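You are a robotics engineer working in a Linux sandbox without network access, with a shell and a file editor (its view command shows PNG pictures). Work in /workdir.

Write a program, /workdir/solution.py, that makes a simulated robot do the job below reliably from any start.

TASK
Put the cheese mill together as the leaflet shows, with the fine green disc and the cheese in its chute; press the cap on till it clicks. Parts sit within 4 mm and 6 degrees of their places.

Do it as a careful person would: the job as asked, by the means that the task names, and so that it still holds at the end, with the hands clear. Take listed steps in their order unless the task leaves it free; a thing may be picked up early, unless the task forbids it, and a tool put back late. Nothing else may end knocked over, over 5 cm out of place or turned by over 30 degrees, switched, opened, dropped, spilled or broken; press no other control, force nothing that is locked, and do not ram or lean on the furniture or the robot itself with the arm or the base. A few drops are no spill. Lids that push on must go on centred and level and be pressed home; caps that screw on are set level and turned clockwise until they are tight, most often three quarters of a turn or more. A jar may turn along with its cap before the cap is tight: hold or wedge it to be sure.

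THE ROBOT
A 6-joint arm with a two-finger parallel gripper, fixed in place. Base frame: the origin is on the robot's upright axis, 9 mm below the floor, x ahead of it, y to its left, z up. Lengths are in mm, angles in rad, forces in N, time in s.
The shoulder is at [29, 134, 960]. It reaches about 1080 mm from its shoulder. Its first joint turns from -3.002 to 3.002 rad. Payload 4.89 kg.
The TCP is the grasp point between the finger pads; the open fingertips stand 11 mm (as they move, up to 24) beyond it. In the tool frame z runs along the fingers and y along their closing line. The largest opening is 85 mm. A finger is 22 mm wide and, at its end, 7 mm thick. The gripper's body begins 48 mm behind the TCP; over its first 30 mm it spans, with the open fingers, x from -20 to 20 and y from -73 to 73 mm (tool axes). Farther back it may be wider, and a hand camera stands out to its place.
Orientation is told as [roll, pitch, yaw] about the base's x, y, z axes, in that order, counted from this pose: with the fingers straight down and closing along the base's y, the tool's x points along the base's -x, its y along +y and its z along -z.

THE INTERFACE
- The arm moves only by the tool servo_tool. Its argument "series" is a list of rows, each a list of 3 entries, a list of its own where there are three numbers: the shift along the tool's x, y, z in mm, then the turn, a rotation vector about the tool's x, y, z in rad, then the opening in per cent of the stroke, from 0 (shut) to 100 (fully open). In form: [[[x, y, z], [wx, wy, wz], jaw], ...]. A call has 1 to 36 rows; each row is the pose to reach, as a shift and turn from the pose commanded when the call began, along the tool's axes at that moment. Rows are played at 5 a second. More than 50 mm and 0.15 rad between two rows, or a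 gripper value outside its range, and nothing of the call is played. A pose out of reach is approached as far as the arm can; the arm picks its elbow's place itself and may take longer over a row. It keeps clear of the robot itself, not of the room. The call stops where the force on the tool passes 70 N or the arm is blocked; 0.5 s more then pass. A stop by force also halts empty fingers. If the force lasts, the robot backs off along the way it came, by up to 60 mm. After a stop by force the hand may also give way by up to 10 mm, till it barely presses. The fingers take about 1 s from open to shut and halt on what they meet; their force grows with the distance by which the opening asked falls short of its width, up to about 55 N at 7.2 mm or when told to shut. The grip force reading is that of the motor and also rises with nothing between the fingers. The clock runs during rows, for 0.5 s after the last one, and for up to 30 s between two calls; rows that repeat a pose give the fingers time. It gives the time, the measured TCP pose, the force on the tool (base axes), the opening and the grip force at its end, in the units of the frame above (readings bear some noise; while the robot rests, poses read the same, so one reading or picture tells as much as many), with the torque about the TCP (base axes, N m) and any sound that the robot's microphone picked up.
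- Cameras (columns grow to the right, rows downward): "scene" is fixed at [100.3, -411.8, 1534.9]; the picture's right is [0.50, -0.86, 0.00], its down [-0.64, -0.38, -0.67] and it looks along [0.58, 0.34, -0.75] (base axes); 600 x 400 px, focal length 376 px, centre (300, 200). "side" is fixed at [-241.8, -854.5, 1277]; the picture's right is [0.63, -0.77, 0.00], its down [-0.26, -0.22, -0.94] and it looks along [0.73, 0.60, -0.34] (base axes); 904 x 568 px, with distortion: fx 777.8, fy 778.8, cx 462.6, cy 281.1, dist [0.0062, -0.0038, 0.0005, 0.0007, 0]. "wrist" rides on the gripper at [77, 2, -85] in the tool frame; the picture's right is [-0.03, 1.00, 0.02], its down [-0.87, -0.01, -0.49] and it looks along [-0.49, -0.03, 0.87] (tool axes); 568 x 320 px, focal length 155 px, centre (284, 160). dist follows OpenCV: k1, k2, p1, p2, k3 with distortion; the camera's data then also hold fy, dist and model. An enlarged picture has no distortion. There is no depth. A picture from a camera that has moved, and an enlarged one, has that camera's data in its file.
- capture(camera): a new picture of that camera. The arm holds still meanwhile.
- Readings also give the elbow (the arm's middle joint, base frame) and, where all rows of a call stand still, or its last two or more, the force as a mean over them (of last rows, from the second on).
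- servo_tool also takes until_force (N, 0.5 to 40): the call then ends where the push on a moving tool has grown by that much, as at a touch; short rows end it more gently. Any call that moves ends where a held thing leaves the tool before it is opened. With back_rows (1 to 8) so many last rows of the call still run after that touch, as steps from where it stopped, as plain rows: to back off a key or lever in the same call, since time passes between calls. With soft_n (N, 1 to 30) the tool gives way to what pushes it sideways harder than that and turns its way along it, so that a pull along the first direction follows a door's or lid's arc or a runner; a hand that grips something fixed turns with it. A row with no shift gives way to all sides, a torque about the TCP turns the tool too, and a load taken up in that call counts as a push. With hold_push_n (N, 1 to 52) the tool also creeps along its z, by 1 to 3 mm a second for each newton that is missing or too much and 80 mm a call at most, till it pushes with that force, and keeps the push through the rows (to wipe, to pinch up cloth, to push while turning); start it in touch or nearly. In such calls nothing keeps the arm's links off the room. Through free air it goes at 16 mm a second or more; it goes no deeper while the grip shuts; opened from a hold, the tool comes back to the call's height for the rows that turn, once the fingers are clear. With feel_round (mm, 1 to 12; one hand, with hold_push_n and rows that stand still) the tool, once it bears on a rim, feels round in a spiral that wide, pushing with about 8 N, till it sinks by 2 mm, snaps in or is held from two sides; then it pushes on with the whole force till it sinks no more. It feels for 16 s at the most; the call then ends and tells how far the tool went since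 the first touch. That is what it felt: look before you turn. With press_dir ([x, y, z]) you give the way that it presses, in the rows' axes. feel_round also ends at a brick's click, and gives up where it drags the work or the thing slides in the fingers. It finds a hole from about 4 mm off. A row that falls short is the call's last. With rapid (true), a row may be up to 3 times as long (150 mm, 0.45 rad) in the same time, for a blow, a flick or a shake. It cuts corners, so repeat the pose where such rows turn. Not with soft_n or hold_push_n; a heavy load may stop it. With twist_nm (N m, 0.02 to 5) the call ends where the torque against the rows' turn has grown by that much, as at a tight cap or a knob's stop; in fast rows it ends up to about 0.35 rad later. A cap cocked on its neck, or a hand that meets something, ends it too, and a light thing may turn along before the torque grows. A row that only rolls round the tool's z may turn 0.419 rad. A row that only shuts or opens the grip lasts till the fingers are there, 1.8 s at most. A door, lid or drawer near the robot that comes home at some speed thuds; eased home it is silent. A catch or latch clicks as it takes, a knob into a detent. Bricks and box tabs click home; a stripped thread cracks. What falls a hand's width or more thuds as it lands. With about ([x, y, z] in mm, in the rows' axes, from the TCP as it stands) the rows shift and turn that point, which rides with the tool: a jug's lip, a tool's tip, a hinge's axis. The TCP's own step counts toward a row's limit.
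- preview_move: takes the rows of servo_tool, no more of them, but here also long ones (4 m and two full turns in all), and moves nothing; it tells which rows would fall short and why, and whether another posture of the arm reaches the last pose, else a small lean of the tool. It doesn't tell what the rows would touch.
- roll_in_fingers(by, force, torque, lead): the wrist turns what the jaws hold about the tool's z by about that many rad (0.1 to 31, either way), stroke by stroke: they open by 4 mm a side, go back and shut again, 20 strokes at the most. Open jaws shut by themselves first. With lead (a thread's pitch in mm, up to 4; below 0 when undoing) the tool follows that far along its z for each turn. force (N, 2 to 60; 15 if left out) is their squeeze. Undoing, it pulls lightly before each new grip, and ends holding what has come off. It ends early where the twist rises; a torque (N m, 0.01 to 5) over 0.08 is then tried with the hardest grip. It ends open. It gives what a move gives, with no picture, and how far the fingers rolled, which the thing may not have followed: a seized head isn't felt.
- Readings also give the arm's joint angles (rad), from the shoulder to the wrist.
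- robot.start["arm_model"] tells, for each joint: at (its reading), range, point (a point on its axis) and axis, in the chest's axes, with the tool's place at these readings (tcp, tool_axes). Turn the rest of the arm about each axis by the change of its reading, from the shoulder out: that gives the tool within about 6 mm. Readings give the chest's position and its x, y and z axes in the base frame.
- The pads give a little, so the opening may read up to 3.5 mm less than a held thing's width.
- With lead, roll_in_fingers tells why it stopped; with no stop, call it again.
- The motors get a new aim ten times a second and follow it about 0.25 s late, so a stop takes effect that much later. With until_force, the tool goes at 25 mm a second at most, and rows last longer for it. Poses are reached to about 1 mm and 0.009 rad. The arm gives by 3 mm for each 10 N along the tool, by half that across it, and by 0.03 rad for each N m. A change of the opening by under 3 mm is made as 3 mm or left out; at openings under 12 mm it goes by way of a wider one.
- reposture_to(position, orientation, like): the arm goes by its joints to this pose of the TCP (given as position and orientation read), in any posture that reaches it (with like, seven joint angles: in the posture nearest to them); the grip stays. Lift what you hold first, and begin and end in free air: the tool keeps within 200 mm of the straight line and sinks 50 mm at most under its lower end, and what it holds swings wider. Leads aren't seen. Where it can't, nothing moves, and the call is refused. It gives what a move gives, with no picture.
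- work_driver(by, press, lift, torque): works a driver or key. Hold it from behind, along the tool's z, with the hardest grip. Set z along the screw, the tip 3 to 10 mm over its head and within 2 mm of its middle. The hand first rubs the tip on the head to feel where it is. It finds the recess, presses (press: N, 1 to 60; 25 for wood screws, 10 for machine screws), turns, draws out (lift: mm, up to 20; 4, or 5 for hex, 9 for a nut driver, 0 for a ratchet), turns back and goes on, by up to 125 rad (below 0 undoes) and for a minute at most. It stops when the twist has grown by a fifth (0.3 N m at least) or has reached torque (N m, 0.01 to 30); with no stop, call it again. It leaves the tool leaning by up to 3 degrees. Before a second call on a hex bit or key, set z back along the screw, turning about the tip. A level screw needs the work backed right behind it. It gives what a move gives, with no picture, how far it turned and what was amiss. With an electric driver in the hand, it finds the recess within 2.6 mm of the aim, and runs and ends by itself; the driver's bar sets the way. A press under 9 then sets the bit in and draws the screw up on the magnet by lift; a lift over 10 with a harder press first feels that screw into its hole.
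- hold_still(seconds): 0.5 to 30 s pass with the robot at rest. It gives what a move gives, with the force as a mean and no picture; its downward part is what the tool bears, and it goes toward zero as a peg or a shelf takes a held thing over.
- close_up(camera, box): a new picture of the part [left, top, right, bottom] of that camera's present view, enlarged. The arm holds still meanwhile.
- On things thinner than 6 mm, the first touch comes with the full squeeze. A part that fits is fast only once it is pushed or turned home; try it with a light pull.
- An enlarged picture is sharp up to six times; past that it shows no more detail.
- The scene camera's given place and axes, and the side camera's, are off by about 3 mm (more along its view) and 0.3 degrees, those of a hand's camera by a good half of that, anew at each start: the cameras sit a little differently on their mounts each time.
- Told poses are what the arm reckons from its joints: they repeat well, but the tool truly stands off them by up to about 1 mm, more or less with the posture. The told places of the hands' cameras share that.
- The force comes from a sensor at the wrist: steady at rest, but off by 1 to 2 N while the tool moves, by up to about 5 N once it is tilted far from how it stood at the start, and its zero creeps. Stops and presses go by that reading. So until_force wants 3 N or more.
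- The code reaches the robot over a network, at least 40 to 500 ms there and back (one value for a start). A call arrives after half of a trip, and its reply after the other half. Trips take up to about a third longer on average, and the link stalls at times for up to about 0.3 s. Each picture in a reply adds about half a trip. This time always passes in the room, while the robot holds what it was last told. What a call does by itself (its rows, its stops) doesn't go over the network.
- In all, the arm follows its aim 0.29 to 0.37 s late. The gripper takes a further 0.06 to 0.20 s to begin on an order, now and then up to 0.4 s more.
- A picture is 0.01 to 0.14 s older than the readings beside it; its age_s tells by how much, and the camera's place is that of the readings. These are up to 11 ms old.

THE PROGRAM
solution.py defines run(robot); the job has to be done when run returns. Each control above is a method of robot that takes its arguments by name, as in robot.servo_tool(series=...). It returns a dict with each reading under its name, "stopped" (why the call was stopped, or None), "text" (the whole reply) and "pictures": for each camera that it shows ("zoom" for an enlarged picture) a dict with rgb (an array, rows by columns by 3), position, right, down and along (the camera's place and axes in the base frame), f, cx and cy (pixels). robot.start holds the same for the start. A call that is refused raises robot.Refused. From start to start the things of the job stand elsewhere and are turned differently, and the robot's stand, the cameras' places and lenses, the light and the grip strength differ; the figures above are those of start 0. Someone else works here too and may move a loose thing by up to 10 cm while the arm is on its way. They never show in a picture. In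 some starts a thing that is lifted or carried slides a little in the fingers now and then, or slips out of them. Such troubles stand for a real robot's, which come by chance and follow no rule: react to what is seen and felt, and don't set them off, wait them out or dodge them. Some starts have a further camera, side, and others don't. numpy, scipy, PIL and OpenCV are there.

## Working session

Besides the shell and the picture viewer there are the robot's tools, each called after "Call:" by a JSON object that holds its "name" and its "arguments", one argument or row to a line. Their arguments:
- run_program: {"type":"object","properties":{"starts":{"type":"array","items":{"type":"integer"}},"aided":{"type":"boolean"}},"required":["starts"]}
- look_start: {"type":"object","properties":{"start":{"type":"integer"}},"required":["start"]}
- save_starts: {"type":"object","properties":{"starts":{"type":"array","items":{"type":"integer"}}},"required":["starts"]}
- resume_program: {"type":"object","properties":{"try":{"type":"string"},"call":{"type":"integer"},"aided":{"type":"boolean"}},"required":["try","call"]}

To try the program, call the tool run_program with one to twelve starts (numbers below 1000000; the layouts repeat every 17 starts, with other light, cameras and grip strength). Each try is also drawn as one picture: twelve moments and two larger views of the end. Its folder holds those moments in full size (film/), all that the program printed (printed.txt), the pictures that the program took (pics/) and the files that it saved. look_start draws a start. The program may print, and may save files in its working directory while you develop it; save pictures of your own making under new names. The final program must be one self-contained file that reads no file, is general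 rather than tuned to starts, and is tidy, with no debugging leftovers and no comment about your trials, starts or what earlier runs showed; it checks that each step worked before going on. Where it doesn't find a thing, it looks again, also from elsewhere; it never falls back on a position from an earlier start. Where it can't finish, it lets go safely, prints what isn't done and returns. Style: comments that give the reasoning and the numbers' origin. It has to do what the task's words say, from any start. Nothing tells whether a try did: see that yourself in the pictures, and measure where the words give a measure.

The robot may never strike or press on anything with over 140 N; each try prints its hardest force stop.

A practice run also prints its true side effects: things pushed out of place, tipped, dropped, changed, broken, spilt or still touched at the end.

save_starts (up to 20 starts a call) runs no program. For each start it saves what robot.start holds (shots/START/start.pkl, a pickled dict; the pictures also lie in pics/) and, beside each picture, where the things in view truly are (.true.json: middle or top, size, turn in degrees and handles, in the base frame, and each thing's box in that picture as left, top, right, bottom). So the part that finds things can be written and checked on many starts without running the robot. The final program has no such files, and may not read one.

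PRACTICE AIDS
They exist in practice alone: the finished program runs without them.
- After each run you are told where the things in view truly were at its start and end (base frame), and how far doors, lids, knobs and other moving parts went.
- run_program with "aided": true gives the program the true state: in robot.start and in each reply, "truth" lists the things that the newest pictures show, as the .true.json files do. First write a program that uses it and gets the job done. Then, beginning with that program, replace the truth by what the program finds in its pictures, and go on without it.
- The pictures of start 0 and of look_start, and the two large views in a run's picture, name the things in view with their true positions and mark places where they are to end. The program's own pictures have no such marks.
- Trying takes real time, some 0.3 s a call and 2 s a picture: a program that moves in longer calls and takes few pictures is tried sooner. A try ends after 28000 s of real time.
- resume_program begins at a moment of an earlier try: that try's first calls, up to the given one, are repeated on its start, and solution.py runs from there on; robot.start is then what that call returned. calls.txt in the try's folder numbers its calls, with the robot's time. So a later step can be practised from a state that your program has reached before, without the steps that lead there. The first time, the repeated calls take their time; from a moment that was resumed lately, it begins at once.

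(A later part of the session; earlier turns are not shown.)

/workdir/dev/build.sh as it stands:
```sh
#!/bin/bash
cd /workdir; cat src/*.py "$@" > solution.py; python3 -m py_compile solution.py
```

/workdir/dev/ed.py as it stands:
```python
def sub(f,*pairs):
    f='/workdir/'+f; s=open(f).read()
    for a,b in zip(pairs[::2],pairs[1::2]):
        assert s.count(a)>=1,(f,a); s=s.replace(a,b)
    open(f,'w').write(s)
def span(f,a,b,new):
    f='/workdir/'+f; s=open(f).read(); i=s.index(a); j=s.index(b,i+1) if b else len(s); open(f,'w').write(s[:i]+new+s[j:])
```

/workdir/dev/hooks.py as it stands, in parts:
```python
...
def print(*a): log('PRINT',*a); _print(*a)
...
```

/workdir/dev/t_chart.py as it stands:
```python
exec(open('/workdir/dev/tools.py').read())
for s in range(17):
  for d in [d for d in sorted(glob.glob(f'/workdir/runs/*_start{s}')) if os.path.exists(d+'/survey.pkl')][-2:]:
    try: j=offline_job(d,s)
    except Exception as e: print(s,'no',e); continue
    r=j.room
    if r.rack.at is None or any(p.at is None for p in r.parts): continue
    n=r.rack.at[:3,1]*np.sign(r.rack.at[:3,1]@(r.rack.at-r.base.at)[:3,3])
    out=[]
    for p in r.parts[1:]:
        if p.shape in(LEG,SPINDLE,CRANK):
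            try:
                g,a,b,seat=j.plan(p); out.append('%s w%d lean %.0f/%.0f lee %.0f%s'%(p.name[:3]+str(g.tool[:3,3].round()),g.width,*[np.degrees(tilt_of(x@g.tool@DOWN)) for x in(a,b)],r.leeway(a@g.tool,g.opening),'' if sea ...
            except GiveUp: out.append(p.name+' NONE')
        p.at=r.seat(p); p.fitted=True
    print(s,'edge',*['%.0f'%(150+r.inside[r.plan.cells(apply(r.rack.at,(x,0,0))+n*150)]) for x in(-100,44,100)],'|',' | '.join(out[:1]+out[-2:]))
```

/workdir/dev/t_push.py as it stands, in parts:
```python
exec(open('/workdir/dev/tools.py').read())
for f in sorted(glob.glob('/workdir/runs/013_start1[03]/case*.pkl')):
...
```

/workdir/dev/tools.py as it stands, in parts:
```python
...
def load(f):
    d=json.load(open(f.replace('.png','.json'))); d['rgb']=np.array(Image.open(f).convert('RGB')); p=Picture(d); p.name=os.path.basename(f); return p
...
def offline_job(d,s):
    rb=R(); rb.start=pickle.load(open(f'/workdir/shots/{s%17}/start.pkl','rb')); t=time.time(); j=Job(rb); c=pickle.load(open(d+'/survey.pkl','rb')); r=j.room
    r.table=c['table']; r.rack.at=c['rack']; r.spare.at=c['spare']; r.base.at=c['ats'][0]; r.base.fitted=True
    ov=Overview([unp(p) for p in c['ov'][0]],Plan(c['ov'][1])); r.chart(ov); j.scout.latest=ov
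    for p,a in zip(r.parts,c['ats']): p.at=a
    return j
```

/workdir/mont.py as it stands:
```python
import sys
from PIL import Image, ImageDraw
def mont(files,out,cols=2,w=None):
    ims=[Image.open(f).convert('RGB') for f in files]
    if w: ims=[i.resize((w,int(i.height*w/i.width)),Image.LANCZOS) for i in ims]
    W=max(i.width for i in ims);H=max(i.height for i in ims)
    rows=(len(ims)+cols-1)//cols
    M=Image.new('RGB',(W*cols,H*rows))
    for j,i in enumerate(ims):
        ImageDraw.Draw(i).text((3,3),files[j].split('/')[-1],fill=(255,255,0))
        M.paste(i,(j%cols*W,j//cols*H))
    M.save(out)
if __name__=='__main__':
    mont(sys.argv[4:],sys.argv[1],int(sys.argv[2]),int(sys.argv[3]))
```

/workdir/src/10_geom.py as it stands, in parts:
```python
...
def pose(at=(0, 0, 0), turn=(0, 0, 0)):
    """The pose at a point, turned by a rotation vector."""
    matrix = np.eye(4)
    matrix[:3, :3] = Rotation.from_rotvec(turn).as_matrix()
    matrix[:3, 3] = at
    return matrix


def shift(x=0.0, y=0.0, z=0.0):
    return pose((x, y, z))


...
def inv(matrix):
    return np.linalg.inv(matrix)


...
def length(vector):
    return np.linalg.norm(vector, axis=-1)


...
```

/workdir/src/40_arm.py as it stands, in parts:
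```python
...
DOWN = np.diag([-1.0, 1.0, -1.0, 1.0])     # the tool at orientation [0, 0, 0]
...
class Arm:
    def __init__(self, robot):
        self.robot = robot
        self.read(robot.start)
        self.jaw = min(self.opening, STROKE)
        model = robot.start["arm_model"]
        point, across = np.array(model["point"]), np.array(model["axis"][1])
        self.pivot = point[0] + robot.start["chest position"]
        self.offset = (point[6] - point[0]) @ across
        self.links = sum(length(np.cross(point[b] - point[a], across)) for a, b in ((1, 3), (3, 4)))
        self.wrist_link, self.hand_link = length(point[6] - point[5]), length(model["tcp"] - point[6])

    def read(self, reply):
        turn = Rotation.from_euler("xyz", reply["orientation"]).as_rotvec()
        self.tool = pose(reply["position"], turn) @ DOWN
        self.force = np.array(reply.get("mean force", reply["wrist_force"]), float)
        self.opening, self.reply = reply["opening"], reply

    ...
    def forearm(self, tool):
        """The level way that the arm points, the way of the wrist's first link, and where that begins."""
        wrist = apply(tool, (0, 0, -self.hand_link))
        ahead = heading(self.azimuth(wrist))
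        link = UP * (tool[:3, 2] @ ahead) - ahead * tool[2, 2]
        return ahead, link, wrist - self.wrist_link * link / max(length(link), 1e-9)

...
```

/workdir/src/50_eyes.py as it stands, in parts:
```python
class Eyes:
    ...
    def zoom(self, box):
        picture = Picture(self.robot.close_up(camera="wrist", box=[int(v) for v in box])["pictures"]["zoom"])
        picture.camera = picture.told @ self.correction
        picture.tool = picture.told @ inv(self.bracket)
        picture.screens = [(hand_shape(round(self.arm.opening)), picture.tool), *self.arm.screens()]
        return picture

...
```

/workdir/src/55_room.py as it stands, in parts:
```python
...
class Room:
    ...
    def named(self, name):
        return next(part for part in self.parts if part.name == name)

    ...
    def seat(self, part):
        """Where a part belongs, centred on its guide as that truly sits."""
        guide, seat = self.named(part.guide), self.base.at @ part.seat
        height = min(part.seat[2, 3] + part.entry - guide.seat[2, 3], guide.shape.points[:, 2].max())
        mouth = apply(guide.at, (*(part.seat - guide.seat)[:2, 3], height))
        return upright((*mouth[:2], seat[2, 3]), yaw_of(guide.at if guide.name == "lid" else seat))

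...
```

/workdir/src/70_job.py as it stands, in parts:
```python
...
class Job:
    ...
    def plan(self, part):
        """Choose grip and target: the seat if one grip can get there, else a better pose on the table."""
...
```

Call:
{"name": "run_program", "arguments": {
  "starts": [26,17,19,18,22,30],
  "aided": true
}}

```text
start 26: the program ran to its end; ended at 1335 s after 618 calls; force stops 0; side effects: none; picture: runs/016_start26/film.png
truly, at the start (base frame, mm): cheese mill base middle [581.0, -531.0, 757.0], turned 142.0 degrees; mill leg middle [731.0, -193.0, 802.0], turned 12.0 degrees; mill leg middle [765.0, -227.0, 802.0], turned 34.0 degrees; mill leg middle [800.0, -260.0, 802.0], turned -171.0 degrees; catch cup middle [751.0, -413.0, 762.0], turned -21.0 degrees; mill housing middle [568.0, -324.0, 749.0], turned -62.0 degrees; mill spindle middle [834.0, -294.0, 798.0], turned -88.0 degrees; fine shredding disc middle [235.0, -525.0, 747.0], turned -66.0 degrees; mill lid middle [429.0, -412.0, 756.0], turned -144.0 degrees; cheese cube middle [366.0, -708.0, 749.0], turned 93.0 degrees; cheese pusher middle [265.0, -626.0, 756.0], turned -124.0 degrees; mill crank middle [895.0, -353.0, 803.0], turned -45.0 degrees; spindle cap middle [333.0, -624.0, 747.0], turned 84.0 degrees; coarse shredding disc middle [455.0, -667.0, 747.0], turned -152.0 degrees
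truly, at the end (base frame, mm): cheese mill base middle [581.0, -531.0, 757.0], turned 142.0 degrees; mill leg middle [537.0, -585.0, 818.0], turned -26.0 degrees; mill leg middle [650.0, -538.0, 818.0], turned 10.0 degrees; mill leg middle [557.0, -464.0, 818.0], turned 150.0 degrees; catch cup middle [581.0, -531.0, 782.0], turned -29.0 degrees; mill housing middle [573.0, -540.0, 854.0], turned 141.0 degrees; mill spindle middle [580.0, -530.0, 893.0], turned -142.0 degrees; fine shredding disc middle [580.0, -531.0, 868.0], turned -31.0 degrees; mill lid middle [572.0, -539.0, 883.0], turned 142.0 degrees; cheese cube middle [599.0, -505.0, 872.0], turned 51.0 degrees; cheese pusher middle [600.0, -504.0, 901.0], turned -128.0 degrees; mill crank middle [559.0, -513.0, 920.0], turned 141.0 degrees; spindle cap middle [580.0, -530.0, 946.0], turned 106.0 degrees; cheese mill leaflet middle [696.0, -764.0, 881.0], turned -152.0 degrees; coarse shredding disc middle [455.0, -667.0, 747.0], turned -152.0 degrees
The cheese mill is put together, and its cap has clicked.

start 17: the program ran to its end; ended at 1409 s after 658 calls; force stops 0; side effects: none; picture: runs/016_start17/film.png
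truly, at the start (base frame, mm): cheese mill base middle [682.0, -121.0, 768.0], turned -119.0 degrees; mill leg middle [783.0, 249.0, 812.0], turned 174.0 degrees; mill leg middle [817.0, 215.0, 812.0], turned -95.0 degrees; mill leg middle [850.0, 181.0, 812.0], turned 127.0 degrees; catch cup middle [499.0, -175.0, 773.0], turned -124.0 degrees; mill housing middle [830.0, -3.0, 760.0], turned 68.0 degrees; mill spindle middle [884.0, 146.0, 809.0], turned 166.0 degrees; fine shredding disc middle [430.0, -290.0, 758.0], turned -105.0 degrees; mill lid middle [722.0, 132.0, 767.0], turned 138.0 degrees; cheese cube middle [642.0, -426.0, 760.0], turned 2.0 degrees; cheese pusher middle [886.0, -197.0, 767.0], turned -167.0 degrees; mill crank middle [943.0, 86.0, 814.0], turned -46.0 degrees; spindle cap middle [659.0, -476.0, 757.0], turned 63.0 degrees
truly, at the end (base frame, mm): cheese mill base middle [682.0, -121.0, 768.0], turned -120.0 degrees; mill leg middle [743.0, -157.0, 828.0], turned 116.0 degrees; mill leg middle [681.0, -51.0, 828.0], turned -123.0 degrees; mill leg middle [621.0, -154.0, 828.0], turned 7.0 degrees; catch cup middle [683.0, -121.0, 793.0], turned -124.0 degrees; mill housing middle [694.0, -128.0, 865.0], turned -120.0 degrees; mill spindle middle [683.0, -123.0, 904.0], turned 137.0 degrees; fine shredding disc middle [684.0, -123.0, 879.0], turned -75.0 degrees; mill lid middle [693.0, -128.0, 894.0], turned -120.0 degrees; cheese cube middle [656.0, -105.0, 883.0], turned 60.0 degrees; cheese pusher middle [655.0, -107.0, 912.0], turned 150.0 degrees; mill crank middle [670.0, -146.0, 931.0], turned -120.0 degrees; spindle cap middle [683.0, -123.0, 957.0], turned 77.0 degrees; coarse shredding disc middle [659.0, -285.0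, 758.0], turned -132.0 degrees
Setback: the lid would not go on.
The cheese mill is put together, and its cap has clicked.

start 19: the program ran to its end; ended at 1248 s after 585 calls; force stops 0; side effects: none; picture: runs/016_start19/film.png
truly, at the start (base frame, mm): cheese mill base middle [602.0, -359.0, 751.0], turned -127.0 degrees; mill leg middle [820.0, -84.0, 796.0], turned -2.0 degrees; mill leg middle [853.0, -119.0, 796.0], turned 81.0 degrees; mill leg middle [885.0, -155.0, 796.0], turned -167.0 degrees; catch cup middle [431.0, -356.0, 757.0], turned -163.0 degrees; mill housing middle [847.0, -328.0, 743.0], turned -135.0 degrees; mill spindle middle [918.0, -190.0, 792.0], turned -76.0 degrees; fine shredding disc middle [312.0, -400.0, 741.0], turned 32.0 degrees; mill lid middle [706.0, -187.0, 750.0], turned -151.0 degrees; cheese cube middle [409.0, -526.0, 743.0], turned 52.0 degrees; cheese pusher middle [635.0, -508.0, 750.0], turned -148.0 degrees; mill crank middle [975.0, -253.0, 797.0], turned -48.0 degrees; spindle cap middle [703.0, -547.0, 741.0], turned -158.0 degrees
truly, at the end (base frame, mm): cheese mill base middle [602.0, -359.0, 751.0], turned -127.0 degrees; mill leg middle [658.0, -401.0, 812.0], turned -36.0 degrees; mill leg middle [608.0, -289.0, 812.0], turned 62.0 degrees; mill leg middle [537.0, -384.0, 812.0], turned 144.0 degrees; catch cup middle [601.0, -359.0, 777.0], turned -140.0 degrees; mill housing middle [612.0, -366.0, 848.0], turned -127.0 degrees; mill spindle middle [603.0, -359.0, 887.0], turned -127.0 degrees; fine shredding disc middle [603.0, -359.0, 862.0], turned 60.0 degrees; mill lid middle [612.0, -365.0, 877.0], turned -127.0 degrees; cheese cube middle [578.0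, -338.0, 866.0], turned 52.0 degrees; cheese pusher middle [576.0, -339.0, 895.0], turned 143.0 degrees; mill crank middle [586.0, -380.0, 915.0], turned -128.0 degrees; spindle cap middle [602.0, -359.0, 940.0], turned -165.0 degrees; coarse shredding disc middle [525.0, -520.0, 741.0], turned -118.0 degrees
Setback: the crank is not in the fingers.
The cheese mill is put together, and its cap has clicked.

start 18: the program ran to its end; ended at 259 s after 113 calls; force stops 0; side effects: none; picture: runs/016_start18/film.png
truly, at the start (base frame, mm): cheese mill base middle [624.0, -304.0, 762.0], turned -140.0 degrees; mill leg middle [819.0, -36.0, 807.0], turned 103.0 degrees; mill leg middle [852.0, -71.0, 807.0], turned 17.0 degrees; mill leg middle [885.0, -106.0, 807.0], turned 131.0 degrees; catch cup middle [387.0, -238.0, 767.0], turned -131.0 degrees; mill housing middle [685.0, -77.0, 754.0], turned -166.0 degrees; mill spindle middle [918.0, -141.0, 803.0], turned -131.0 degrees; fine shredding disc middle [301.0, -361.0, 752.0], turned 141.0 degrees; mill lid middle [802.0, -220.0, 761.0], turned -124.0 degrees; cheese cube middle [362.0, -471.0, 754.0], turned 80.0 degrees; cheese pusher middle [451.0, -358.0, 761.0], turned 125.0 degrees; mill crank middle [976.0, -204.0, 808.0], turned -47.0 degrees; spindle cap middle [436.0, -594.0, 752.0], turned -48.0 degrees
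truly, at the end (base frame, mm): cheese mill base middle [624.0, -304.0, 762.0], turned -140.0 degrees; mill leg middle [819.0, -36.0, 807.0], turned 103.0 degrees; mill leg middle [852.0, -71.0, 807.0], turned 17.0 degrees; mill leg middle [885.0, -106.0, 807.0], turned 131.0 degrees; catch cup middle [387.0, -238.0, 767.0], turned -131.0 degrees; mill housing middle [685.0, -77.0, 754.0], turned -166.0 degrees; mill spindle middle [918.0, -141.0, 803.0], turned -131.0 degrees; fine shredding disc middle [301.0, -361.0, 752.0], turned 141.0 degrees; mill lid middle [802.0, -220.0, 761.0], turned -124.0 degrees; cheese cube middle [362.0, -471.0, 754.0], turned 80.0 degrees; cheese pusher middle [451.0, -358.0, 761.0], turned 125.0 degrees; mill crank middle [976.0, -204.0, 808.0], turned -47.0 degrees; spindle cap middle [436.0, -594.0, 752.0], turned -48.0 degrees; idler roller middle [169.0, -534.0, 776.0], turned 132.0 degrees; drive roller middle [121.0, -493.0, 776.0], turned 132.0 degrees; scraper strip middle [200.0, -578.0, 766.0], turned -138.0 degrees
Not finished: these parts were not found: pusher. Not fitted: leg, leg, leg, cup, housing, spindle, green disc, lid, cheese, pusher, crank, cap. Cap clicked: no.

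start 22: the program ran to its end; ended at 1613 s after 657 calls; force stops 0; side effects: none; picture: runs/016_start22/film.png
truly, at the start (base frame, mm): cheese mill base middle [594.0, -183.0, 750.0], turned -132.0 degrees; mill leg middle [727.0, 160.0, 794.0], turned 2.0 degrees; mill leg middle [770.0, 138.0, 794.0], turned 57.0 degrees; mill leg middle [813.0, 117.0, 794.0], turned 125.0 degrees; catch cup middle [424.0, -219.0, 755.0], turned -109.0 degrees; mill housing middle [645.0, 40.0, 742.0], turned -132.0 degrees; mill spindle middle [856.0, 95.0, 791.0], turned 71.0 degrees; fine shredding disc middle [362.0, -330.0, 740.0], turned 67.0 degrees; mill lid middle [789.0, -35.0, 749.0], turned -113.0 degrees; cheese cube middle [699.0, -286.0, 742.0], turned 140.0 degrees; cheese pusher middle [475.0, -380.0, 749.0], turned 90.0 degrees; mill crank middle [932.0, 56.0, 796.0], turned -27.0 degrees; spindle cap middle [458.0, -449.0, 739.0], turned -89.0 degrees; parts block middle [817.0, 115.0, 757.0], turned -27.0 degrees
truly, at the end (base frame, mm): cheese mill base middle [594.0, -183.0, 750.0], turned -132.0 degrees; mill leg middle [646.0, -229.0, 810.0], turned -44.0 degrees; mill leg middle [605.0, -113.0, 810.0], turned 12.0 degrees; mill leg middle [527.0, -202.0, 810.0], turned 65.0 degrees; catch cup middle [594.0, -183.0, 775.0], turned -91.0 degrees; mill housing middle [603.0, -191.0, 846.0], turned -132.0 degrees; mill spindle middle [594.0, -184.0, 885.0], turned 29.0 degrees; fine shredding disc middle [594.0, -184.0, 860.0], turned 99.0 degrees; mill lid middle [603.0, -191.0, 875.0], turned -131.0 degrees; cheese cube middle [570.0, -161.0, 864.0], turned 54.0 degrees; cheese pusher middle [569.0, -162.0, 893.0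], turned 139.0 degrees; mill crank middle [576.0, -204.0, 913.0], turned -132.0 degrees; spindle cap middle [594.0, -184.0, 939.0], turned -56.0 degrees
Setback: the pusher is not where it was.
The cheese mill is put together, and its cap has clicked.

start 30: the program ran to its end; ended at 1414 s after 645 calls; force stops 0; side effects: none; picture: runs/016_start30/film.png
truly, at the start (base frame, mm): cheese mill base middle [545.0, -108.0, 754.0], turned -138.0 degrees; mill leg middle [778.0, 172.0, 799.0], turned -31.0 degrees; mill leg middle [803.0, 131.0, 799.0], turned 77.0 degrees; mill leg middle [828.0, 90.0, 799.0], turned 120.0 degrees; catch cup middle [379.0, -202.0, 760.0], turned -136.0 degrees; mill housing middle [779.0, -56.0, 746.0], turned -121.0 degrees; mill spindle middle [853.0, 49.0, 795.0], turned -129.0 degrees; fine shredding disc middle [309.0, -304.0, 744.0], turned 30.0 degrees; mill lid middle [660.0, 58.0, 753.0], turned -126.0 degrees; cheese cube middle [482.0, -487.0, 746.0], turned 169.0 degrees; cheese pusher middle [467.0, -266.0, 753.0], turned 145.0 degrees; mill crank middle [897.0, -24.0, 800.0], turned -59.0 degrees; spindle cap middle [400.0, -407.0, 744.0], turned 26.0 degrees; idler roller middle [249.0, -474.0, 766.0], turned 87.0 degrees; feed hopper middle [402.0, -601.0, 753.0], turned -122.0 degrees; scraper strip middle [241.0, -523.0, 757.0], turned 177.0 degrees
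truly, at the end (base frame, mm): cheese mill base middle [545.0, -108.0, 754.0], turned -138.0 degrees; mill leg middle [592.0, -160.0, 815.0], turned -81.0 degrees; mill leg middle [564.0, -41.0, 815.0], turned 59.0 degrees; mill leg middle [476.0, -121.0, 815.0], turned 11.0 degrees; catch cup middle [545.0, -109.0, 780.0], turned -109.0 degrees; mill housing middle [553.0, -118.0, 851.0], turned -138.0 degrees; mill spindle middle [545.0, -109.0, 890.0], turned -150.0 degrees; fine shredding disc middle [545.0, -109.0, 865.0], turned 76.0 degrees; mill lid middle [553.0, -118.0, 880.0], turned -138.0 degrees; cheese cube middle [523.0, -86.0, 869.0], turned -135.0 degrees; cheese pusher middle [524.0, -85.0, 898.0], turned 132.0 degrees; mill crank middle [525.0, -127.0, 918.0], turned -138.0 degrees; spindle cap middle [545.0, -109.0, 943.0], turned 52.0 degrees
Setback: the pusher is not where it was.
The cheese mill is put together, and its cap has clicked.
```

```bash
cd /workdir; grep -E "pusher|SURVEY" runs/016_start18/log.txt | cut -c1-160; echo; sed -n '/PLAN lid/,/would not/p' runs/016_start17/log.txt | head -32 | cut -c1-140; echo; sed -n '/PLAN crank/,/PLAN cap/p' runs/016_start19/log.txt | cut -c1-190;  echo; sed -n '/PLAN pusher/,/PLAN cap/p' runs/016_start26/log.txt | cut -c1-190
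```

```text
 139 #61 fit standing pusher 0.87 120 mid [ 452.1 -357.5 760.2] tilt 0 yaw 36 v019
 143 #63 fit standing pusher 0.46 97 mid [ 674.8 -485.6 759.9] tilt 0 yaw 18 v020
 148 #65 fit standing pusher 0.59 96 mid [ 168.3 -629.9 760. ] tilt 0 yaw 42 v021
 154 #67 fit standing pusher 0.59 97 mid [ 773.2 -406.3 759.9] tilt 0 yaw 38 v022
 203 #86 fit standing pusher 0.87 121 mid [ 451.8 -357.8 760.2] tilt 0 yaw 36 v025
 207 #88 fit standing pusher 0.63 121 mid [ 757.8 -425.6 759.8] tilt 0 yaw 39 v026
 210 #90 fit standing pusher 0.53 96 mid [ 652.5 -528.8 759.9] tilt 0 yaw 35 v027
 213 #92 fit standing pusher 0.45 144 mid [ 699. -596.2 759.9] tilt 0 yaw 35 v028
 243 #106 fit standing pusher 0.87 96 mid [ 451.9 -357.7 760.1] tilt 0 yaw 36 v029
 248 #108 fit standing pusher 0.55 96 mid [ 141.1 -598.6 759.8] tilt 0 yaw 41 v030
 251 #110 fit standing pusher 0.61 96 mid [ 166.1 -632.4 760.1] tilt 0 yaw 42 v031
 254 #112 fit standing pusher 0.67 96 mid [ 101.3 -553.4 759.7] tilt 0 yaw 42 v032
 254 #112 SURVEY ['pusher'] 742.2776435215147 [ 1.1 0.9 -1.7] [ 0. -0.1 0.1]
 254 #112 PRINT Not finished: these parts were not found: pusher. Not fitted: leg, leg, leg, cup, housing, spindle, green disc, lid, cheese, pusher, crank, cap.

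 751 #348 PLAN lid seat mid [721.9 131.7 766. ] tilt 0 yaw 138 grip [ 0. -33. 42.9] w 32 lean 0 0 cost 0.8 0.2 lee 40 cpu 0
 759 #350 fit pick lid 0.88 611 [-0. -0. 0.6] [ 0. 0.1 -0. ] v061
 762 #352 fit pick lid 0.88 594 [ 0.1 -0. 0.2] [ 0. 0. -0.] v062
 770 #356 hold True [0.4 0.1 0.3] [-0. 0.1 -0.1] 32.1 54.0 [0.9, 0.9, 0.9] v063
 777 #358 hold True [ 0.1 -0. 0.1] [ 0. -0.1 0.1] 32.1 53.8 [0.89, 0.89, 0.89] v064
 777 #359 mill True [-0.1 -0.5 -0.1] [-0. -0. 0.1] 0.91
 791 #364 stop sink [-0.3 0.8 22.4] [ 0.3 -0.1 -0. ] [0.5 0.5 0.3] 32.1 row 30: the force on the tool changed by as
 801 #371 stop sink [-0.3 0.5 22.5] [-0.2 0.2 -0. ] [0.4 0.2 0. ] 32.1 row 3: the force on the tool changed by as m
 811 #378 stop sink [ 0. -0.3 22.4] [ 0.2 -0. -0.1] [0.3 0. 0.3] 32.1 row 4: the force on the tool changed by as m
 821 #385 stop sink [ 0.2 0.8 22.4] [ 0.2 -0. -0.1] [0.2 0.6 0.7] 32.1 row 4: the force on the tool changed by as m
 826 #389 stop sink [-0.9 0.7 22.7] [-0.2 0.2 -0.1] [0.5 0.3 0.8] 32.1 row 4: the force on the tool changed by as m
 836 #396 stop sink [ 0.6 -0. 22.4] [ 0.2 -0.1 -0. ] [0.7 0.9 0.5] 32.1 row 4: the force on the tool changed by as m
 840 #399 stop sink [-0.9 1.8 22.7] [ 0.2 -0.1 -0. ] [ 0.7 -0.1 -0.4] 32.1 row 3: the force on the tool changed by as m
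 845 #402 stop sink [-0.3 -1.4 21.8] [ 0.2 -0.1 -0. ] [0.3 0.1 0.5] 32.1 row 5: the force on the tool changed by as m
 854 #409 stop sink [ 0.8 1.9 22.4] [ 0.2 -0.1 -0. ] [ 0.6 -0.1 0.1] 32.1 row 3: the force on the tool changed by as m
 863 #415 stop sink [-1.6 0.4 22.6] [-0.2 0.2 0.5] [0.4 0.3 0.5] 32.1 row 4: the force on the tool changed by as m
 873 #422 stop sink [ 1.1 -1. 22.1] [ 0.2 -0.1 -0.1] [ 0.5 -0.1 0.9] 32.1 row 4: the force on the tool changed by as m
 877 #425 stop sink [ 0.3 2. 22.6] [ 0.2 -0.1 -0.1] [ 0.6 -0.1 0.7] 32.1 row 4: the force on the tool changed by as m
 883 #429 stop sink [-1. -0.9 22.3] [ 0.2 -0.1 -0.1] [0.8 0.5 0.3] 32.1 row 4: the force on the tool changed by as m
 887 #432 stop sink [ 1.6 0.2 22.5] [ 0.2 -0.1 -0.1] [0.1 0.2 0.4] 32.1 row 4: the force on the tool changed by as m
 900 #436 hold True [-0.1 0. 0.2] [ 0.1 -0. 0.1] 32.1 54.2 [0.89, 0.89, 0.89] v065
 905 #437 stop set_down [ 333.3 -2. -128. ] [ 0.1 0.2 -15. ] [ 0.3 0.3 -0.2] 32.1 row 15: the force on the tool changed by as
 909 #439 PRINT Setback: the lid would not go on.
 988 #468 PLAN lid seat mid [ 521.9 -418.8 766.7] tilt 0 yaw -135 grip [ 0. -33. 36.9] w 32 lean 0 0 cost 0.6 0.0 lee 40 cpu 0
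1004 #470 fit pick lid 0.83 567 [-0.2 0.2 0.1] [ 0.1 -0. -0. ] v069
1007 #472 fit pick lid 0.81 508 [0.1 0.1 0. ] [0. 0. 0.] v070
1016 #476 hold True [0.4 0. 0.3] [0.1 0.2 0.1] 32.1 53.9 [0.84, 0.85, 0.85] v071
1024 #478 hold True [-0. -0. 0.1] [-0. -0. 0.] 32.1 53.7 [0.83, 0.84, 0.84] v072
1024 #479 mill True [0. 0.8 0.3] [-0. -0. -0.2] 0.84
1056 #491 fit check_seat lid 0.88 1221 [ 0. -0.3 -1. ] [ 0. -0. -0.2] v073
1078 #503 PLAN cheese seat mid [ 642.1 -426.1 759.5] tilt 0 yaw 92 grip [ 0. 0. 36.7] w 22 lean 0 0 cost 1.7 0.2 lee 40 cpu 0
1086 #506 fit pick cheese 0.91 151 [ 0.1 -0.2 0.7] [ 0. 0.4 -0.1] v074

 976 #464 PLAN crank seat mid [ 974.3 -254.8 798.8] tilt 3 yaw -48 grip [55. -5.3 87.8] w 18 lean 23 23 cost 8.7 2.1 lee 35 cpu 0
 984 #466 fit pick crank 0.78 334 [ 0.5 0.5 -0.4] [ 0.1 0.4 -0.1] v077
 987 #468 fit pick crank 0.79 334 [-0.4 0.4 -0.1] [0.1 0.2 0.1] v078
1004 #477 PRINT Setback: the crank is not in the fingers.
1028 #490 FIND crank
1028 #490 changes 1024@[ 175. -650. 762.] 653@[ 195. -490. 761.] 50@[ 243. -522. 758.] 33@[ 294. -706. 761.] 49@[ 357. -671. 761.] 258@[ 552. -390. 800.] 251@[ 598. -291. 798.] 29@[ 600. -35
1049 #499 hunt [ 976. -256. 808.] 343 -> 0.78 1003 mid [ 976. -254.4 797. ] tilt 4 yaw -47 rests True rate 0.66 chg 0.28 3 v079
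1076 #508 hunt [ 977. -256. 807.] 343 -> 0.79 1006 mid [ 975.8 -254.5 797.2] tilt 4 yaw -48 rests True rate 0.74 chg 0.28 3 v080
1076 #510 FOUND crank mid [ 975.8 -254.5 797.2] tilt 4 yaw -48 TRUTH [([975.0, -253.0, 797.0], 4, -48.0)]
1076 #510 PLAN crank seat mid [ 975.8 -254.5 797.2] tilt 4 yaw -48 grip [55. -7.7 86.5] w 18 lean 34 34 cost 8.7 4.0 lee 32 cpu 1
1086 #512 fit pick crank 0.89 337 [-0.7 -0.1 0.1] [0.2 0.1 0.3] v082
1088 #514 fit pick crank 0.89 338 [ 0.4 0.1 -0.2] [ 0.1 0. -0. ] v083
1099 #520 hold True [-0.3 -0. -0. ] [-0.2 -0.1 0.3] 17.9 73.5 [0.88, 0.88, 0.88] v084
1110 #523 hold True [-0.4 -0. 0.2] [-0.1 0.1 -0.3] 17.9 73.7 [0.86, 0.87, 0.87] v085
1110 #524 mill True [ 0.4 -0.1 0.1] [-0. -0. 0.] 0.83
1146 #539 fit check_seat crank 0.85 632 [-1.8 0.6 -0.9] [ 0.2 1. -1.1] v086
1168 #551 PLAN cap seat mid [ 702.3 -548.4 740.5] tilt 0 yaw 135 grip [ 0. 0. 29.7] w 22 lean 0 0 cost 1.7 0.0 lee 40 cpu 1

1024 #470 PLAN pusher seat mid [ 264.5 -626.2 754.8] tilt 0 yaw 56 grip [ 0. 0. 47.1] w 30 lean 0 0 cost 1.2 0.1 lee 40 cpu 0
1032 #473 fit pick pusher 0.75 143 [-0.2 -0.3 -0.2] [0. 0.4 0. ] v076
1035 #475 fit pick pusher 0.75 144 [ 0.1 -0. 0.3] [-0.1 0.3 0.1] v077
1049 #483 hold True [-0.2 1.1 0.1] [ 0.1 -0.9 0.2] 29.9 43.4 [0.76, 0.8, 0.8] v078
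1057 #485 hold True [0.1 0. 0.1] [ 0.1 -0.6 0.1] 29.9 43.5 [0.74, 0.73, 0.73] v079
1057 #486 mill True [ 0.2 -0.1 -0.1] [-0. -0. 0.] 0.81
1071 #493 stop sink [-0.6 -0.2 17.7] [ 0.2 -0.3 -90. ] [-0.6 -1.8 0.4] 29.9 row 11: the force on the tool changed by as
1082 #500 stop sink [-1.1 -0.3 18. ] [ -0. 0.4 -90. ] [ 0.2 -2.3 0.5] 29.9 row 8: the force on the tool changed by as m
1093 #507 stop sink [ 1.3 -0. 18.7] [ 0.2 -0.3 -90. ] [-0.2 -1.7 -0.2] 29.9 row 7: the force on the tool changed by as m
1114 #516 fit check_seat pusher 0.76 160 [-0.1 -1.1 -1. ] [1.4 0.4 0.3] v080
1138 #529 PLAN crank seat mid [ 894. -353.5 804.2] tilt 3 yaw -45 grip [55. -2.7 88.6] w 18 lean 12 11 cost 8.7 3.1 lee 13 cpu 0
1146 #532 fit pick crank 0.80 333 [-0.1 0.5 -0.4] [ 0.2 0.6 -0.2] v081
1149 #534 fit pick crank 0.80 333 [-0.2 0.2 -0.2] [-0. 0.2 0.2] v082
1162 #542 hold True [-0.8 2.4 -0.1] [ 1.3 0.1 -0.8] 18.0 43.5 [0.76, 0.76, 0.76] v083
1174 #546 hold True [-0.4 0.2 0.3] [ 0.5 0.2 -0.2] 18.0 43.8 [0.84, 0.85, 0.85] v084
1174 #547 mill True [ 0.1 0.2 -0.2] [-0. -0. -0.1] 0.84
1184 #552 stop sink [-1.2 0.1 69.3] [0.3 0.2 0. ] [-0.6 -1. 1.1] 18.0 row 10: the force on the tool changed by as
1212 #563 fit check_seat crank 0.80 574 [-1.3 -0.6 -0. ] [-0.2 1.1 -0.4] v085
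1235 #575 PLAN cap seat mid [ 332.6 -623.3 746. ] tilt 0 yaw -75 grip [ 0. 0. 29.7] w 22 lean 0 0 cost 1.7 0.0 lee 40 cpu 2
```

```bash
cd /workdir; python3 mont.py pics/t.png 2 568 runs/016_start18/v019* runs/016_start17/v064* runs/016_start26/v079* runs/016_start19/v078*; grep -E "check_seat|mill |stop" runs/016_start17/log.txt | head -24 | cut -c1-130; sed -n '468,478p' runs/016_start19/calls.txt
```

```text
 202 #95 mill True [-0.1 0.1 0.1] [-0. -0. 0.] 0.92
 208 #98 stop sink [-0.3 0.8 15.4] [ 0.2 -0.1 90.1] [ 0.2 0.2 -1.4] 13.5 row 11: the force on the tool changed by as
 227 #99 stop insert 8 [ 1.3 1.5 -0.8] [ 0.2 0.5 90. ] [-0.3 0.8 6.6] 13.5
 242 #106 fit check_seat leg 0.90 464 [ 1.5 0.3 -1. ] [-0.1 -0. 0. ] v029
 292 #129 mill True [-0. 0.4 0. ] [-0. 0. -1.] 0.95
 308 #136 stop sink [-0.3 0.6 -1. ] [ -0.2 0.3 105. ] [0.3 0.4 4.2] 14.0 row 29: the force on the tool changed by as
 323 #143 fit check_seat leg 0.89 462 [ 0.4 -0.2 -1.1] [-0. -0. 0.] v034
 381 #172 mill True [ 0. -0.1 0. ] [ 0. -0. 0.1] 0.9
 392 #175 stop sink [-0.1 0.6 -0.5] [ 0.3 0. 89.8] [-0.3 0.5 4.1] 14.0 row 29: the force on the tool changed by as
 406 #182 fit check_seat leg 0.89 467 [-0.2 -0.2 -0.2] [-0. -0. -0.] v039
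 462 #211 mill True [-0.1 0. 0.1] [-0. -0. -0.2] 0.86
 473 #217 stop sink [ 0.2 0.2 -0. ] [ 0.2 -0.1 90. ] [0.1 0.2 0.2] 5.1 row 12: the force on the tool changed by as
 486 #223 fit check_seat cup 0.87 478 [ 0.4 0.5 -0.1] [ 0.2 0.1 -0. ] v045
 543 #251 mill True [ 0.2 0.2 -0. ] [-0. -0. 0.5] 0.86
 560 #258 stop sink [ 0.5 0.4 -1. ] [-0.1 0.1 -0.1] [0.5 0.3 0.5] 5.1 row 32: the force on the tool changed by as
 573 #264 fit check_seat housing 0.93 1459 [ 0.8 0.4 -0.9] [-0. -0.1 -0.2] v050
 625 #290 mill True [-0.1 0. 0.1] [ 0. 0. -0.1] 0.89
 641 #297 stop sink [ 0.4 0.5 -0.6] [ 0.1 -0.2 90. ] [0.2 0.9 3.8] 10.0 row 26: the force on the tool changed by as
 654 #303 fit check_seat spindle 0.90 517 [ 0.6 0.4 -1. ] [-0. -0.1 0. ] v055
 701 #326 mill True [-0. 0.2 0.2] [ 0. -0. -0.] 0.86
 729 #336 fit check_seat green disc 0.94 657 [ 0.1 -0.1 -1. ] [-0.3 -0.1 0. ] v060
 777 #359 mill True [-0.1 -0.5 -0.1] [-0. -0. 0.1] 0.91
 791 #364 stop sink [-0.3 0.8 22.4] [ 0.3 -0.1 -0. ] [0.5 0.5 0.3] 32.1 row 30: the force on the tool changed by as
 801 #371 stop sink [-0.3 0.5 22.5] [-0.2 0.2 -0. ] [0.4 0.2 0. ] 32.1 row 3: the force on the tool changed by as m
468 987.5 s close_up
469 990.1 s servo_tool
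470 991.2 s servo_tool
471 992.3 s servo_tool
472 993.3 s servo_tool
473 994.3 s servo_tool
474 996.5 s servo_tool
475 1000.1 s hold_still
476 1002.3 s servo_tool
477 1004.3 s servo_tool
478 1009.5 s servo_tool
```

View /workdir/pics/t.png

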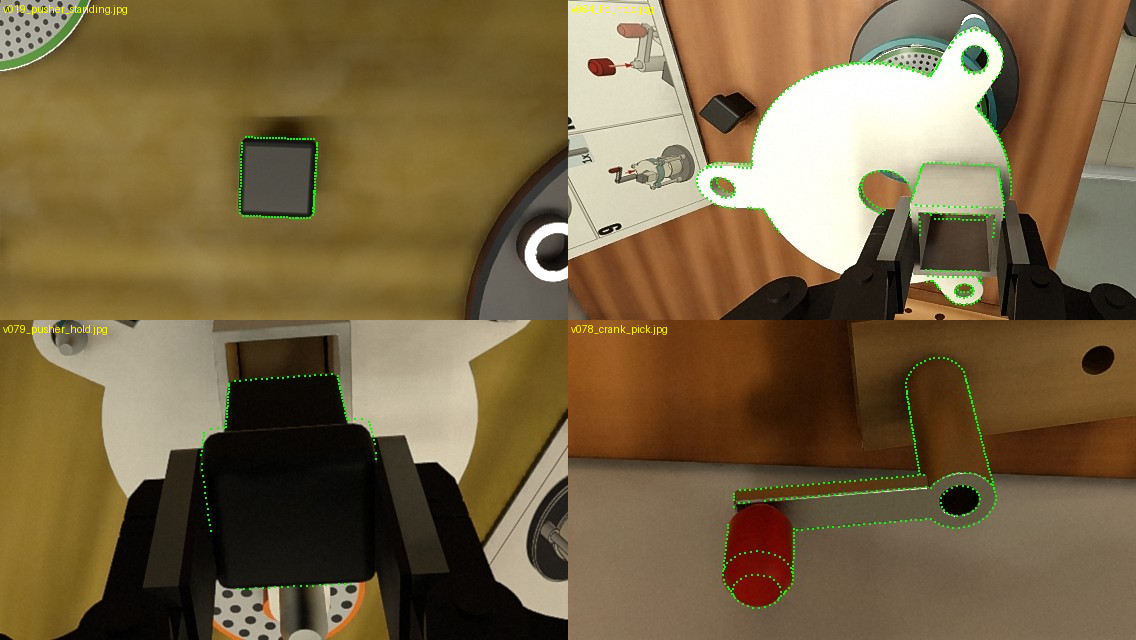

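```bash
cd /workdir; cat > dev/peek.py <<'E'


def run(robot):
    print(robot.start['text'][:900])
    for cam in ('wrist','scene'): robot.capture(camera=cam)
E
dev/build.sh dev/peek.py
```

```text
(no output)
```

Call:
{"name": "resume_program", "arguments": {
  "try": "016_start19",
  "call": 474
}}

```text
start 19: the program ran to its end; ended at 997 s after 2 calls; force stops 0; side effects: the hand isn't clear of cm crank; picture: runs/017_start19/film.png
truly, at the start (base frame, mm): cheese mill base middle [602.0, -359.0, 751.0], turned -127.0 degrees; mill leg middle [820.0, -84.0, 796.0], turned -2.0 degrees; mill leg middle [853.0, -119.0, 796.0], turned 81.0 degrees; mill leg middle [885.0, -155.0, 796.0], turned -167.0 degrees; catch cup middle [431.0, -356.0, 757.0], turned -163.0 degrees; mill housing middle [847.0, -328.0, 743.0], turned -135.0 degrees; mill spindle middle [918.0, -190.0, 792.0], turned -76.0 degrees; fine shredding disc middle [312.0, -400.0, 741.0], turned 32.0 degrees; mill lid middle [706.0, -187.0, 750.0], turned -151.0 degrees; cheese cube middle [409.0, -526.0, 743.0], turned 52.0 degrees; cheese pusher middle [635.0, -508.0, 750.0], turned -148.0 degrees; mill crank middle [975.0, -253.0, 797.0], turned -48.0 degrees; spindle cap middle [703.0, -547.0, 741.0], turned -158.0 degrees
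truly, at the end (base frame, mm): cheese mill base middle [602.0, -359.0, 751.0], turned -127.0 degrees; mill leg middle [658.0, -401.0, 812.0], turned -36.0 degrees; mill leg middle [608.0, -289.0, 812.0], turned 62.0 degrees; mill leg middle [536.0, -384.0, 812.0], turned 144.0 degrees; catch cup middle [601.0, -359.0, 777.0], turned -140.0 degrees; mill housing middle [611.0, -367.0, 848.0], turned -127.0 degrees; mill spindle middle [601.0, -359.0, 887.0], turned -127.0 degrees; fine shredding disc middle [601.0, -359.0, 863.0], turned 60.0 degrees; mill lid middle [611.0, -365.0, 877.0], turned -127.0 degrees; cheese cube middle [577.0, -338.0, 865.0], turned 52.0 degrees; cheese pusher middle [574.0, -339.0, 894.0], turned 143.0 degrees; mill crank middle [975.0, -253.0, 797.0], turned -48.0 degrees; spindle cap middle [703.0, -547.0, 741.0], turned -158.0 degrees; parts block middle [888.0, -158.0, 758.0], turned -47.0 degrees; cheese mill leaflet middle [769.0, -666.0, 856.0], turned -149.0 degrees
time: 996.5
position: [975.0, -283.4, 865.2]
orientation: [0.038, -0.405, 0.695]
wrist_force: [-0.1, 0.3, -0.9]
mean force: [-0.01, 0.48, -0.83]
ft_torque: [0.0, -0.08, 0.0]
opening: 0.0
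finger_force: 59.4
joint angles: [-0.539, 1.417, 0.0, 0.019, 1.538, 1.176, -1.223]
elbow: [424.1, -210.1, 1024.8]
joints allow a turn about the tool's z of: [4.189, -1.745]
chest position: [-0.0, -0.0, 960.1]
chest axes: [[1.0, 0.0, 0.0], [0.0, 1.0, 0.0], [0.0, 0.0, 1.0]]
```

```bash
cd /workdir; cat > dev/t_reach.py <<'E'
exec(open('/workdir/dev/tools.py').read())
j=offline_job('/workdir/runs/016_start19',19); a=j.arm; r=j.room
def span(t):
    ahead,link,end=a.forearm(t); return np.hypot((end-a.pivot)@ahead,end[2]-a.pivot[2])
t=pose([975.0,-283.4,865.2],Rotation.from_euler('xyz',[0.038,-0.405,0.695]).as_rotvec())@DOWN
print(span(t),a.links,a.pivot,a.offset,a.wrist_link,a.hand_link)
m=j.robot.start['arm_model']; print(np.array(m['point']),np.array(m['axis']),m['range'])
for p in r.parts[1:-2]: p.at=r.seat(p); p.fitted=True
g,s,b,_=j.plan(r.named('crank')); T=s@g.tool; print(T[:3,3],span(T),span(T@shift(z=-28)),span(T@shift(z=-60)))
for f in sorted(glob.glob('/workdir/runs/016_start19/pics/*zoom.json')):
    d=json.load(open(f))
    if d['position'][0]>850 and d['position'][1]<-250:
        p=load(f.replace('.json','.png')); t=p.told@inv(j.eyes.bracket); print(f[-14:],t[:3,3],span(t))
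E
python3 dev/t_reach.py
```

```text
783.4183744325073 816.928720159571 [ 60.    0.  960.2] 134.07023999999998 141.42549275148383 142.10003518648406
[[  60.     0.     0. ]
 [ 197.9    6.3    0. ]
 [ 197.9    6.3    0. ]
 [  71.   -86.9  415.9]
 [  87.7 -453.5  278.3]
 [ 214.6 -447.7  278.3]
 [ 219.2 -547.6  178.3]] [[ 0.     0.     1.   ]
 [ 0.999  0.046  0.   ]
 [ 0.     0.     0.   ]
 [ 0.999  0.046  0.   ]
 [-0.999 -0.046  0.   ]
 [-0.046  0.999 -0.   ]
 [ 0.    -0.    -1.   ]] [[-2.96706, 2.96706], [-1.65806, 1.95477], [0.0, 0.0], [0.03491, 2.86234], [-1.15192, 4.76475], [-2.96706, 2.96706], [-3.05433, 3.05433]]
[ 990.342 -281.107  840.765] 800.5438323791632 797.0226516821277 794.2234850683133
/518_zoom.json [ 930.645 -300.271  959.97 ] 789.5936796899995
/520_zoom.json [ 943.06  -296.277  927.964] 793.4584790363491
/566_zoom.json [ 974.621 -295.117  855.092] 804.6998520290819
/568_zoom.json [ 977.728 -291.029  847.983] 805.8082396093503
/574_zoom.json [ 988.67  -278.953  838.095] 811.472365512679
```

```bash
cd /workdir; python3 - <<'E'
exec(open('/workdir/dev/ed.py').read())
sub('src/40_arm.py','''        self.wrist_link, self.hand_link = length(point[6] - point[5]), length(model["tcp"] - point[6])
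''','''        self.wrist_link, self.hand_link = abs(np.array(model["axis"])[5:] @ (model["tcp"] - point[5]))
''')
import pickle,numpy as np
for s in range(17):
    st=pickle.load(open(f'/workdir/shots/{s}/start.pkl','rb')); m=st['arm_model']; p=np.array(m['point'])
    print(s,abs(np.array(m["axis"])[5:] @ (m["tcp"] - p[5])).round(1),np.linalg.norm(p[6]-p[5]).round(1),st['joint angles'])
E
python3 dev/t_reach.py | tail -7;  python3 dev/t_reach.py | head -1; python3 dev/t_chart.py
```

```text
0 [ 99.9 242. ] 141.4 [0.227, -0.014, 0.0, 1.716, 1.7, 1.571, 0.227]
1 [100.  242.1] 141.4 [-0.878, 0.12, 0.0, 1.738, 1.859, 1.571, -0.878]
2 [100.  242.1] 141.4 [-1.525, 0.206, 0.0, 1.723, 1.93, 1.571, -1.527]
3 [100. 242.] 141.4 [-0.237, 0.098, 0.0, 1.676, 1.773, 1.571, -0.237]
4 [100. 242.] 141.4 [0.007, -0.017, 0.0, 1.765, 1.747, 1.571, 0.007]
5 [100.  242.1] 141.4 [-1.072, 0.021, 0.0, 1.765, 1.785, 1.573, -1.072]
6 [100. 242.] 141.4 [-0.003, -0.007, 0.0, 1.74, 1.733, 1.571, -0.002]
7 [100. 242.] 141.4 [-0.618, 0.143, 0.0, 1.585, 1.728, 1.571, -0.618]
8 [100. 242.] 141.4 [-1.592, 0.199, 0.0, 1.62, 1.82, 1.571, -1.59]
9 [100. 242.] 141.4 [-0.463, 0.03, 0.0, 1.805, 1.834, 1.571, -0.464]
10 [100.  242.1] 141.5 [-0.433, -0.082, 0.0, 2.04, 1.96, 1.571, -0.435]
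11 [100. 242.] 141.4 [0.784, 0.265, 0.0, 1.552, 1.819, 1.571, 0.785]
12 [100.  242.1] 141.5 [-0.105, -0.005, 0.0, 1.787, 1.78, 1.571, -0.105]
13 [100.  242.1] 141.4 [-0.454, -0.03, 0.0, 2.037, 2.005, 1.571, -0.454]
14 [100.  242.1] 141.4 [-0.548, 0.152, 0.0, 1.819, 1.972, 1.571, -0.548]
15 [100. 242.] 141.4 [-1.279, 0.117, 0.0, 1.768, 1.887, 1.571, -1.279]
16 [ 99.9 242. ] 141.4 [-1.141, -0.18, 0.0, 1.909, 1.73, 1.571, -1.143]
 [ 0.    -0.    -1.   ]] [[-2.96706, 2.96706], [-1.65806, 1.95477], [0.0, 0.0], [0.03491, 2.86234], [-1.15192, 4.76475], [-2.96706, 2.96706], [-3.05433, 3.05433]]
[ 986.931 -283.98   837.712] 794.3489621454657 789.1903542466567 784.6200265773356
/518_zoom.json [ 930.645 -300.271  959.97 ] 856.207946979886
/520_zoom.json [ 943.06  -296.277  927.964] 856.1513926915616
/566_zoom.json [ 974.621 -295.117  855.092] 852.2170142546006
/568_zoom.json [ 977.728 -291.029  847.983] 852.2820519589983
/574_zoom.json [ 988.67  -278.953  838.095] 856.0462404030022
816.7511804593183 816.928720159571 [ 60.    0.  960.2] 134.07023999999998 100.03713000000006 242.13184
0 edge 69 100 114 | leg[-9.  0. 77.] w14 lean 23/23 lee 22 | spi[ 0.  0. 84.] w10 lean 0/0 lee 31 | cra[ 0.  0. 72.] w20 lean 4/0 lee 40
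1 edge 87 74 68 | leg[ 0.  0. 85.] w14 lean 0/0 lee 27 | spi[ 5. -0. 84.] w10 lean 11/11 lee 28 | cra[ 55. -10.  85.] w18 lean 46/45 lee 40
2 edge 93 75 63 | leg[ 0.  0. 75.] w14 lean 1/0 lee 22 | spi[ 2. -0. 88.] w10 lean 11/11 lee 29 | cra[ 55. -10.  85.] w18 lean 46/45 lee 32
3 edge 118 114 109 | leg[ 0.  0. 75.] w14 lean 0/0 lee 40 | spi[ 0.  0. 84.] w10 lean 0/0 lee 40 | cra[-5.  0. 74.] w20 lean 8/11 lee 32
4 edge 86 97 102 | leg[-4.  0. 75.] w14 lean 11/11 lee 28 | spi[ 2. -0. 88.] w10 lean 11/11 lee 40 | cra[-9.  0. 70.] w20 lean 19/23 lee 32
5 edge 82 69 64 | leg[ 0.  0. 85.] w14 lean 0/0 lee 24 | spi[ 2. -0. 88.] w10 lean 12/11 lee 29 | cra[55. -3. 89.] w18 lean 12/11 lee 24
6 edge 123 117 115 | leg[ 0.  0. 75.] w14 lean 0/0 lee 40 | spi[ 0.  0. 84.] w10 lean 0/0 lee 40 | cra[ 0.  0. 72.] w20 lean 3/0 lee 40
7 edge 93 96 97 | leg[ 0.  0. 85.] w14 lean 0/0 lee 26 | spi[ 0.  0. 84.] w10 lean 0/0 lee 28 | cra[ 0.  0. 72.] w20 lean 3/0 lee 31
8 edge 96 119 130 | leg[ 0.  0. 75.] w14 lean 0/0 lee 25 | spi[ 0.  0. 84.] w10 lean 0/0 lee 40 | cra[ 0.  0. 72.] w20 lean 3/0 lee 40
8 edge 96 121 130 | leg[ 0.  0. 75.] w14 lean 0/0 lee 26 | spi[ 0.  0. 84.] w10 lean 0/0 lee 40 | cra[ 0.  0. 72.] w20 lean 3/0 lee 40
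9 edge 112 84 72 | leg[ 0.  0. 75.] w14 lean 0/0 lee 40 | spi[ 0.  0. 84.] w10 lean 0/0 lee 24 | cra[ 55. -10.  85.] w18 lean 46/45 lee 36
10 edge 118 105 98 | leg[ 0.  0. 75.] w14 lean 0/0 lee 40 | spi[ 0.  0. 84.] w10 lean 0/0 lee 38 | cra[ 0.  0. 72.] w20 lean 3/0 lee 29
11 edge 93 92 90 | leg[ 0.  0. 75.] w14 lean 0/0 lee 23 | spi[ 0.  0. 84.] w10 lean 0/0 lee 31 | cra[ 0.  0. 72.] w20 lean 4/0 lee 22
12 edge 86 89 89 | leg[ 0.  0. 85.] w14 lean 0/0 lee 25 | spi[ 0.  0. 84.] w10 lean 0/0 lee 29 | cra[ 0.  0. 72.] w20 lean 4/0 lee 22
13 edge 61 102 117 | leg[10. -0. 79.] w14 lean 23/22 lee 27 | spi[ 0.  0. 84.] w10 lean 0/0 lee 31 | cra[ 0.  0. 72.] w20 lean 3/0 lee 40
14 edge 148 109 95 | leg[ 0.  0. 75.] w14 lean 0/0 lee 40 | spi[ 0.  0. 84.] w10 lean 0/0 lee 36 | cra[-5.  0. 74.] w20 lean 8/11 lee 24
15 edge 89 91 90 | leg[ 0.  0. 85.] w14 lean 0/0 lee 27 | spi[ 0.  0. 84.] w10 lean 0/0 lee 31 | cra[ 0.  0. 72.] w20 lean 3/0 lee 22
16 edge 67 115 132 | leg[-9.  0. 77.] w14 lean 23/23 lee 28 | spi[ 0.  0. 84.] w10 lean 0/0 lee 40 | cra[ 0.  0. 72.] w20 lean 3/0 lee 40
```

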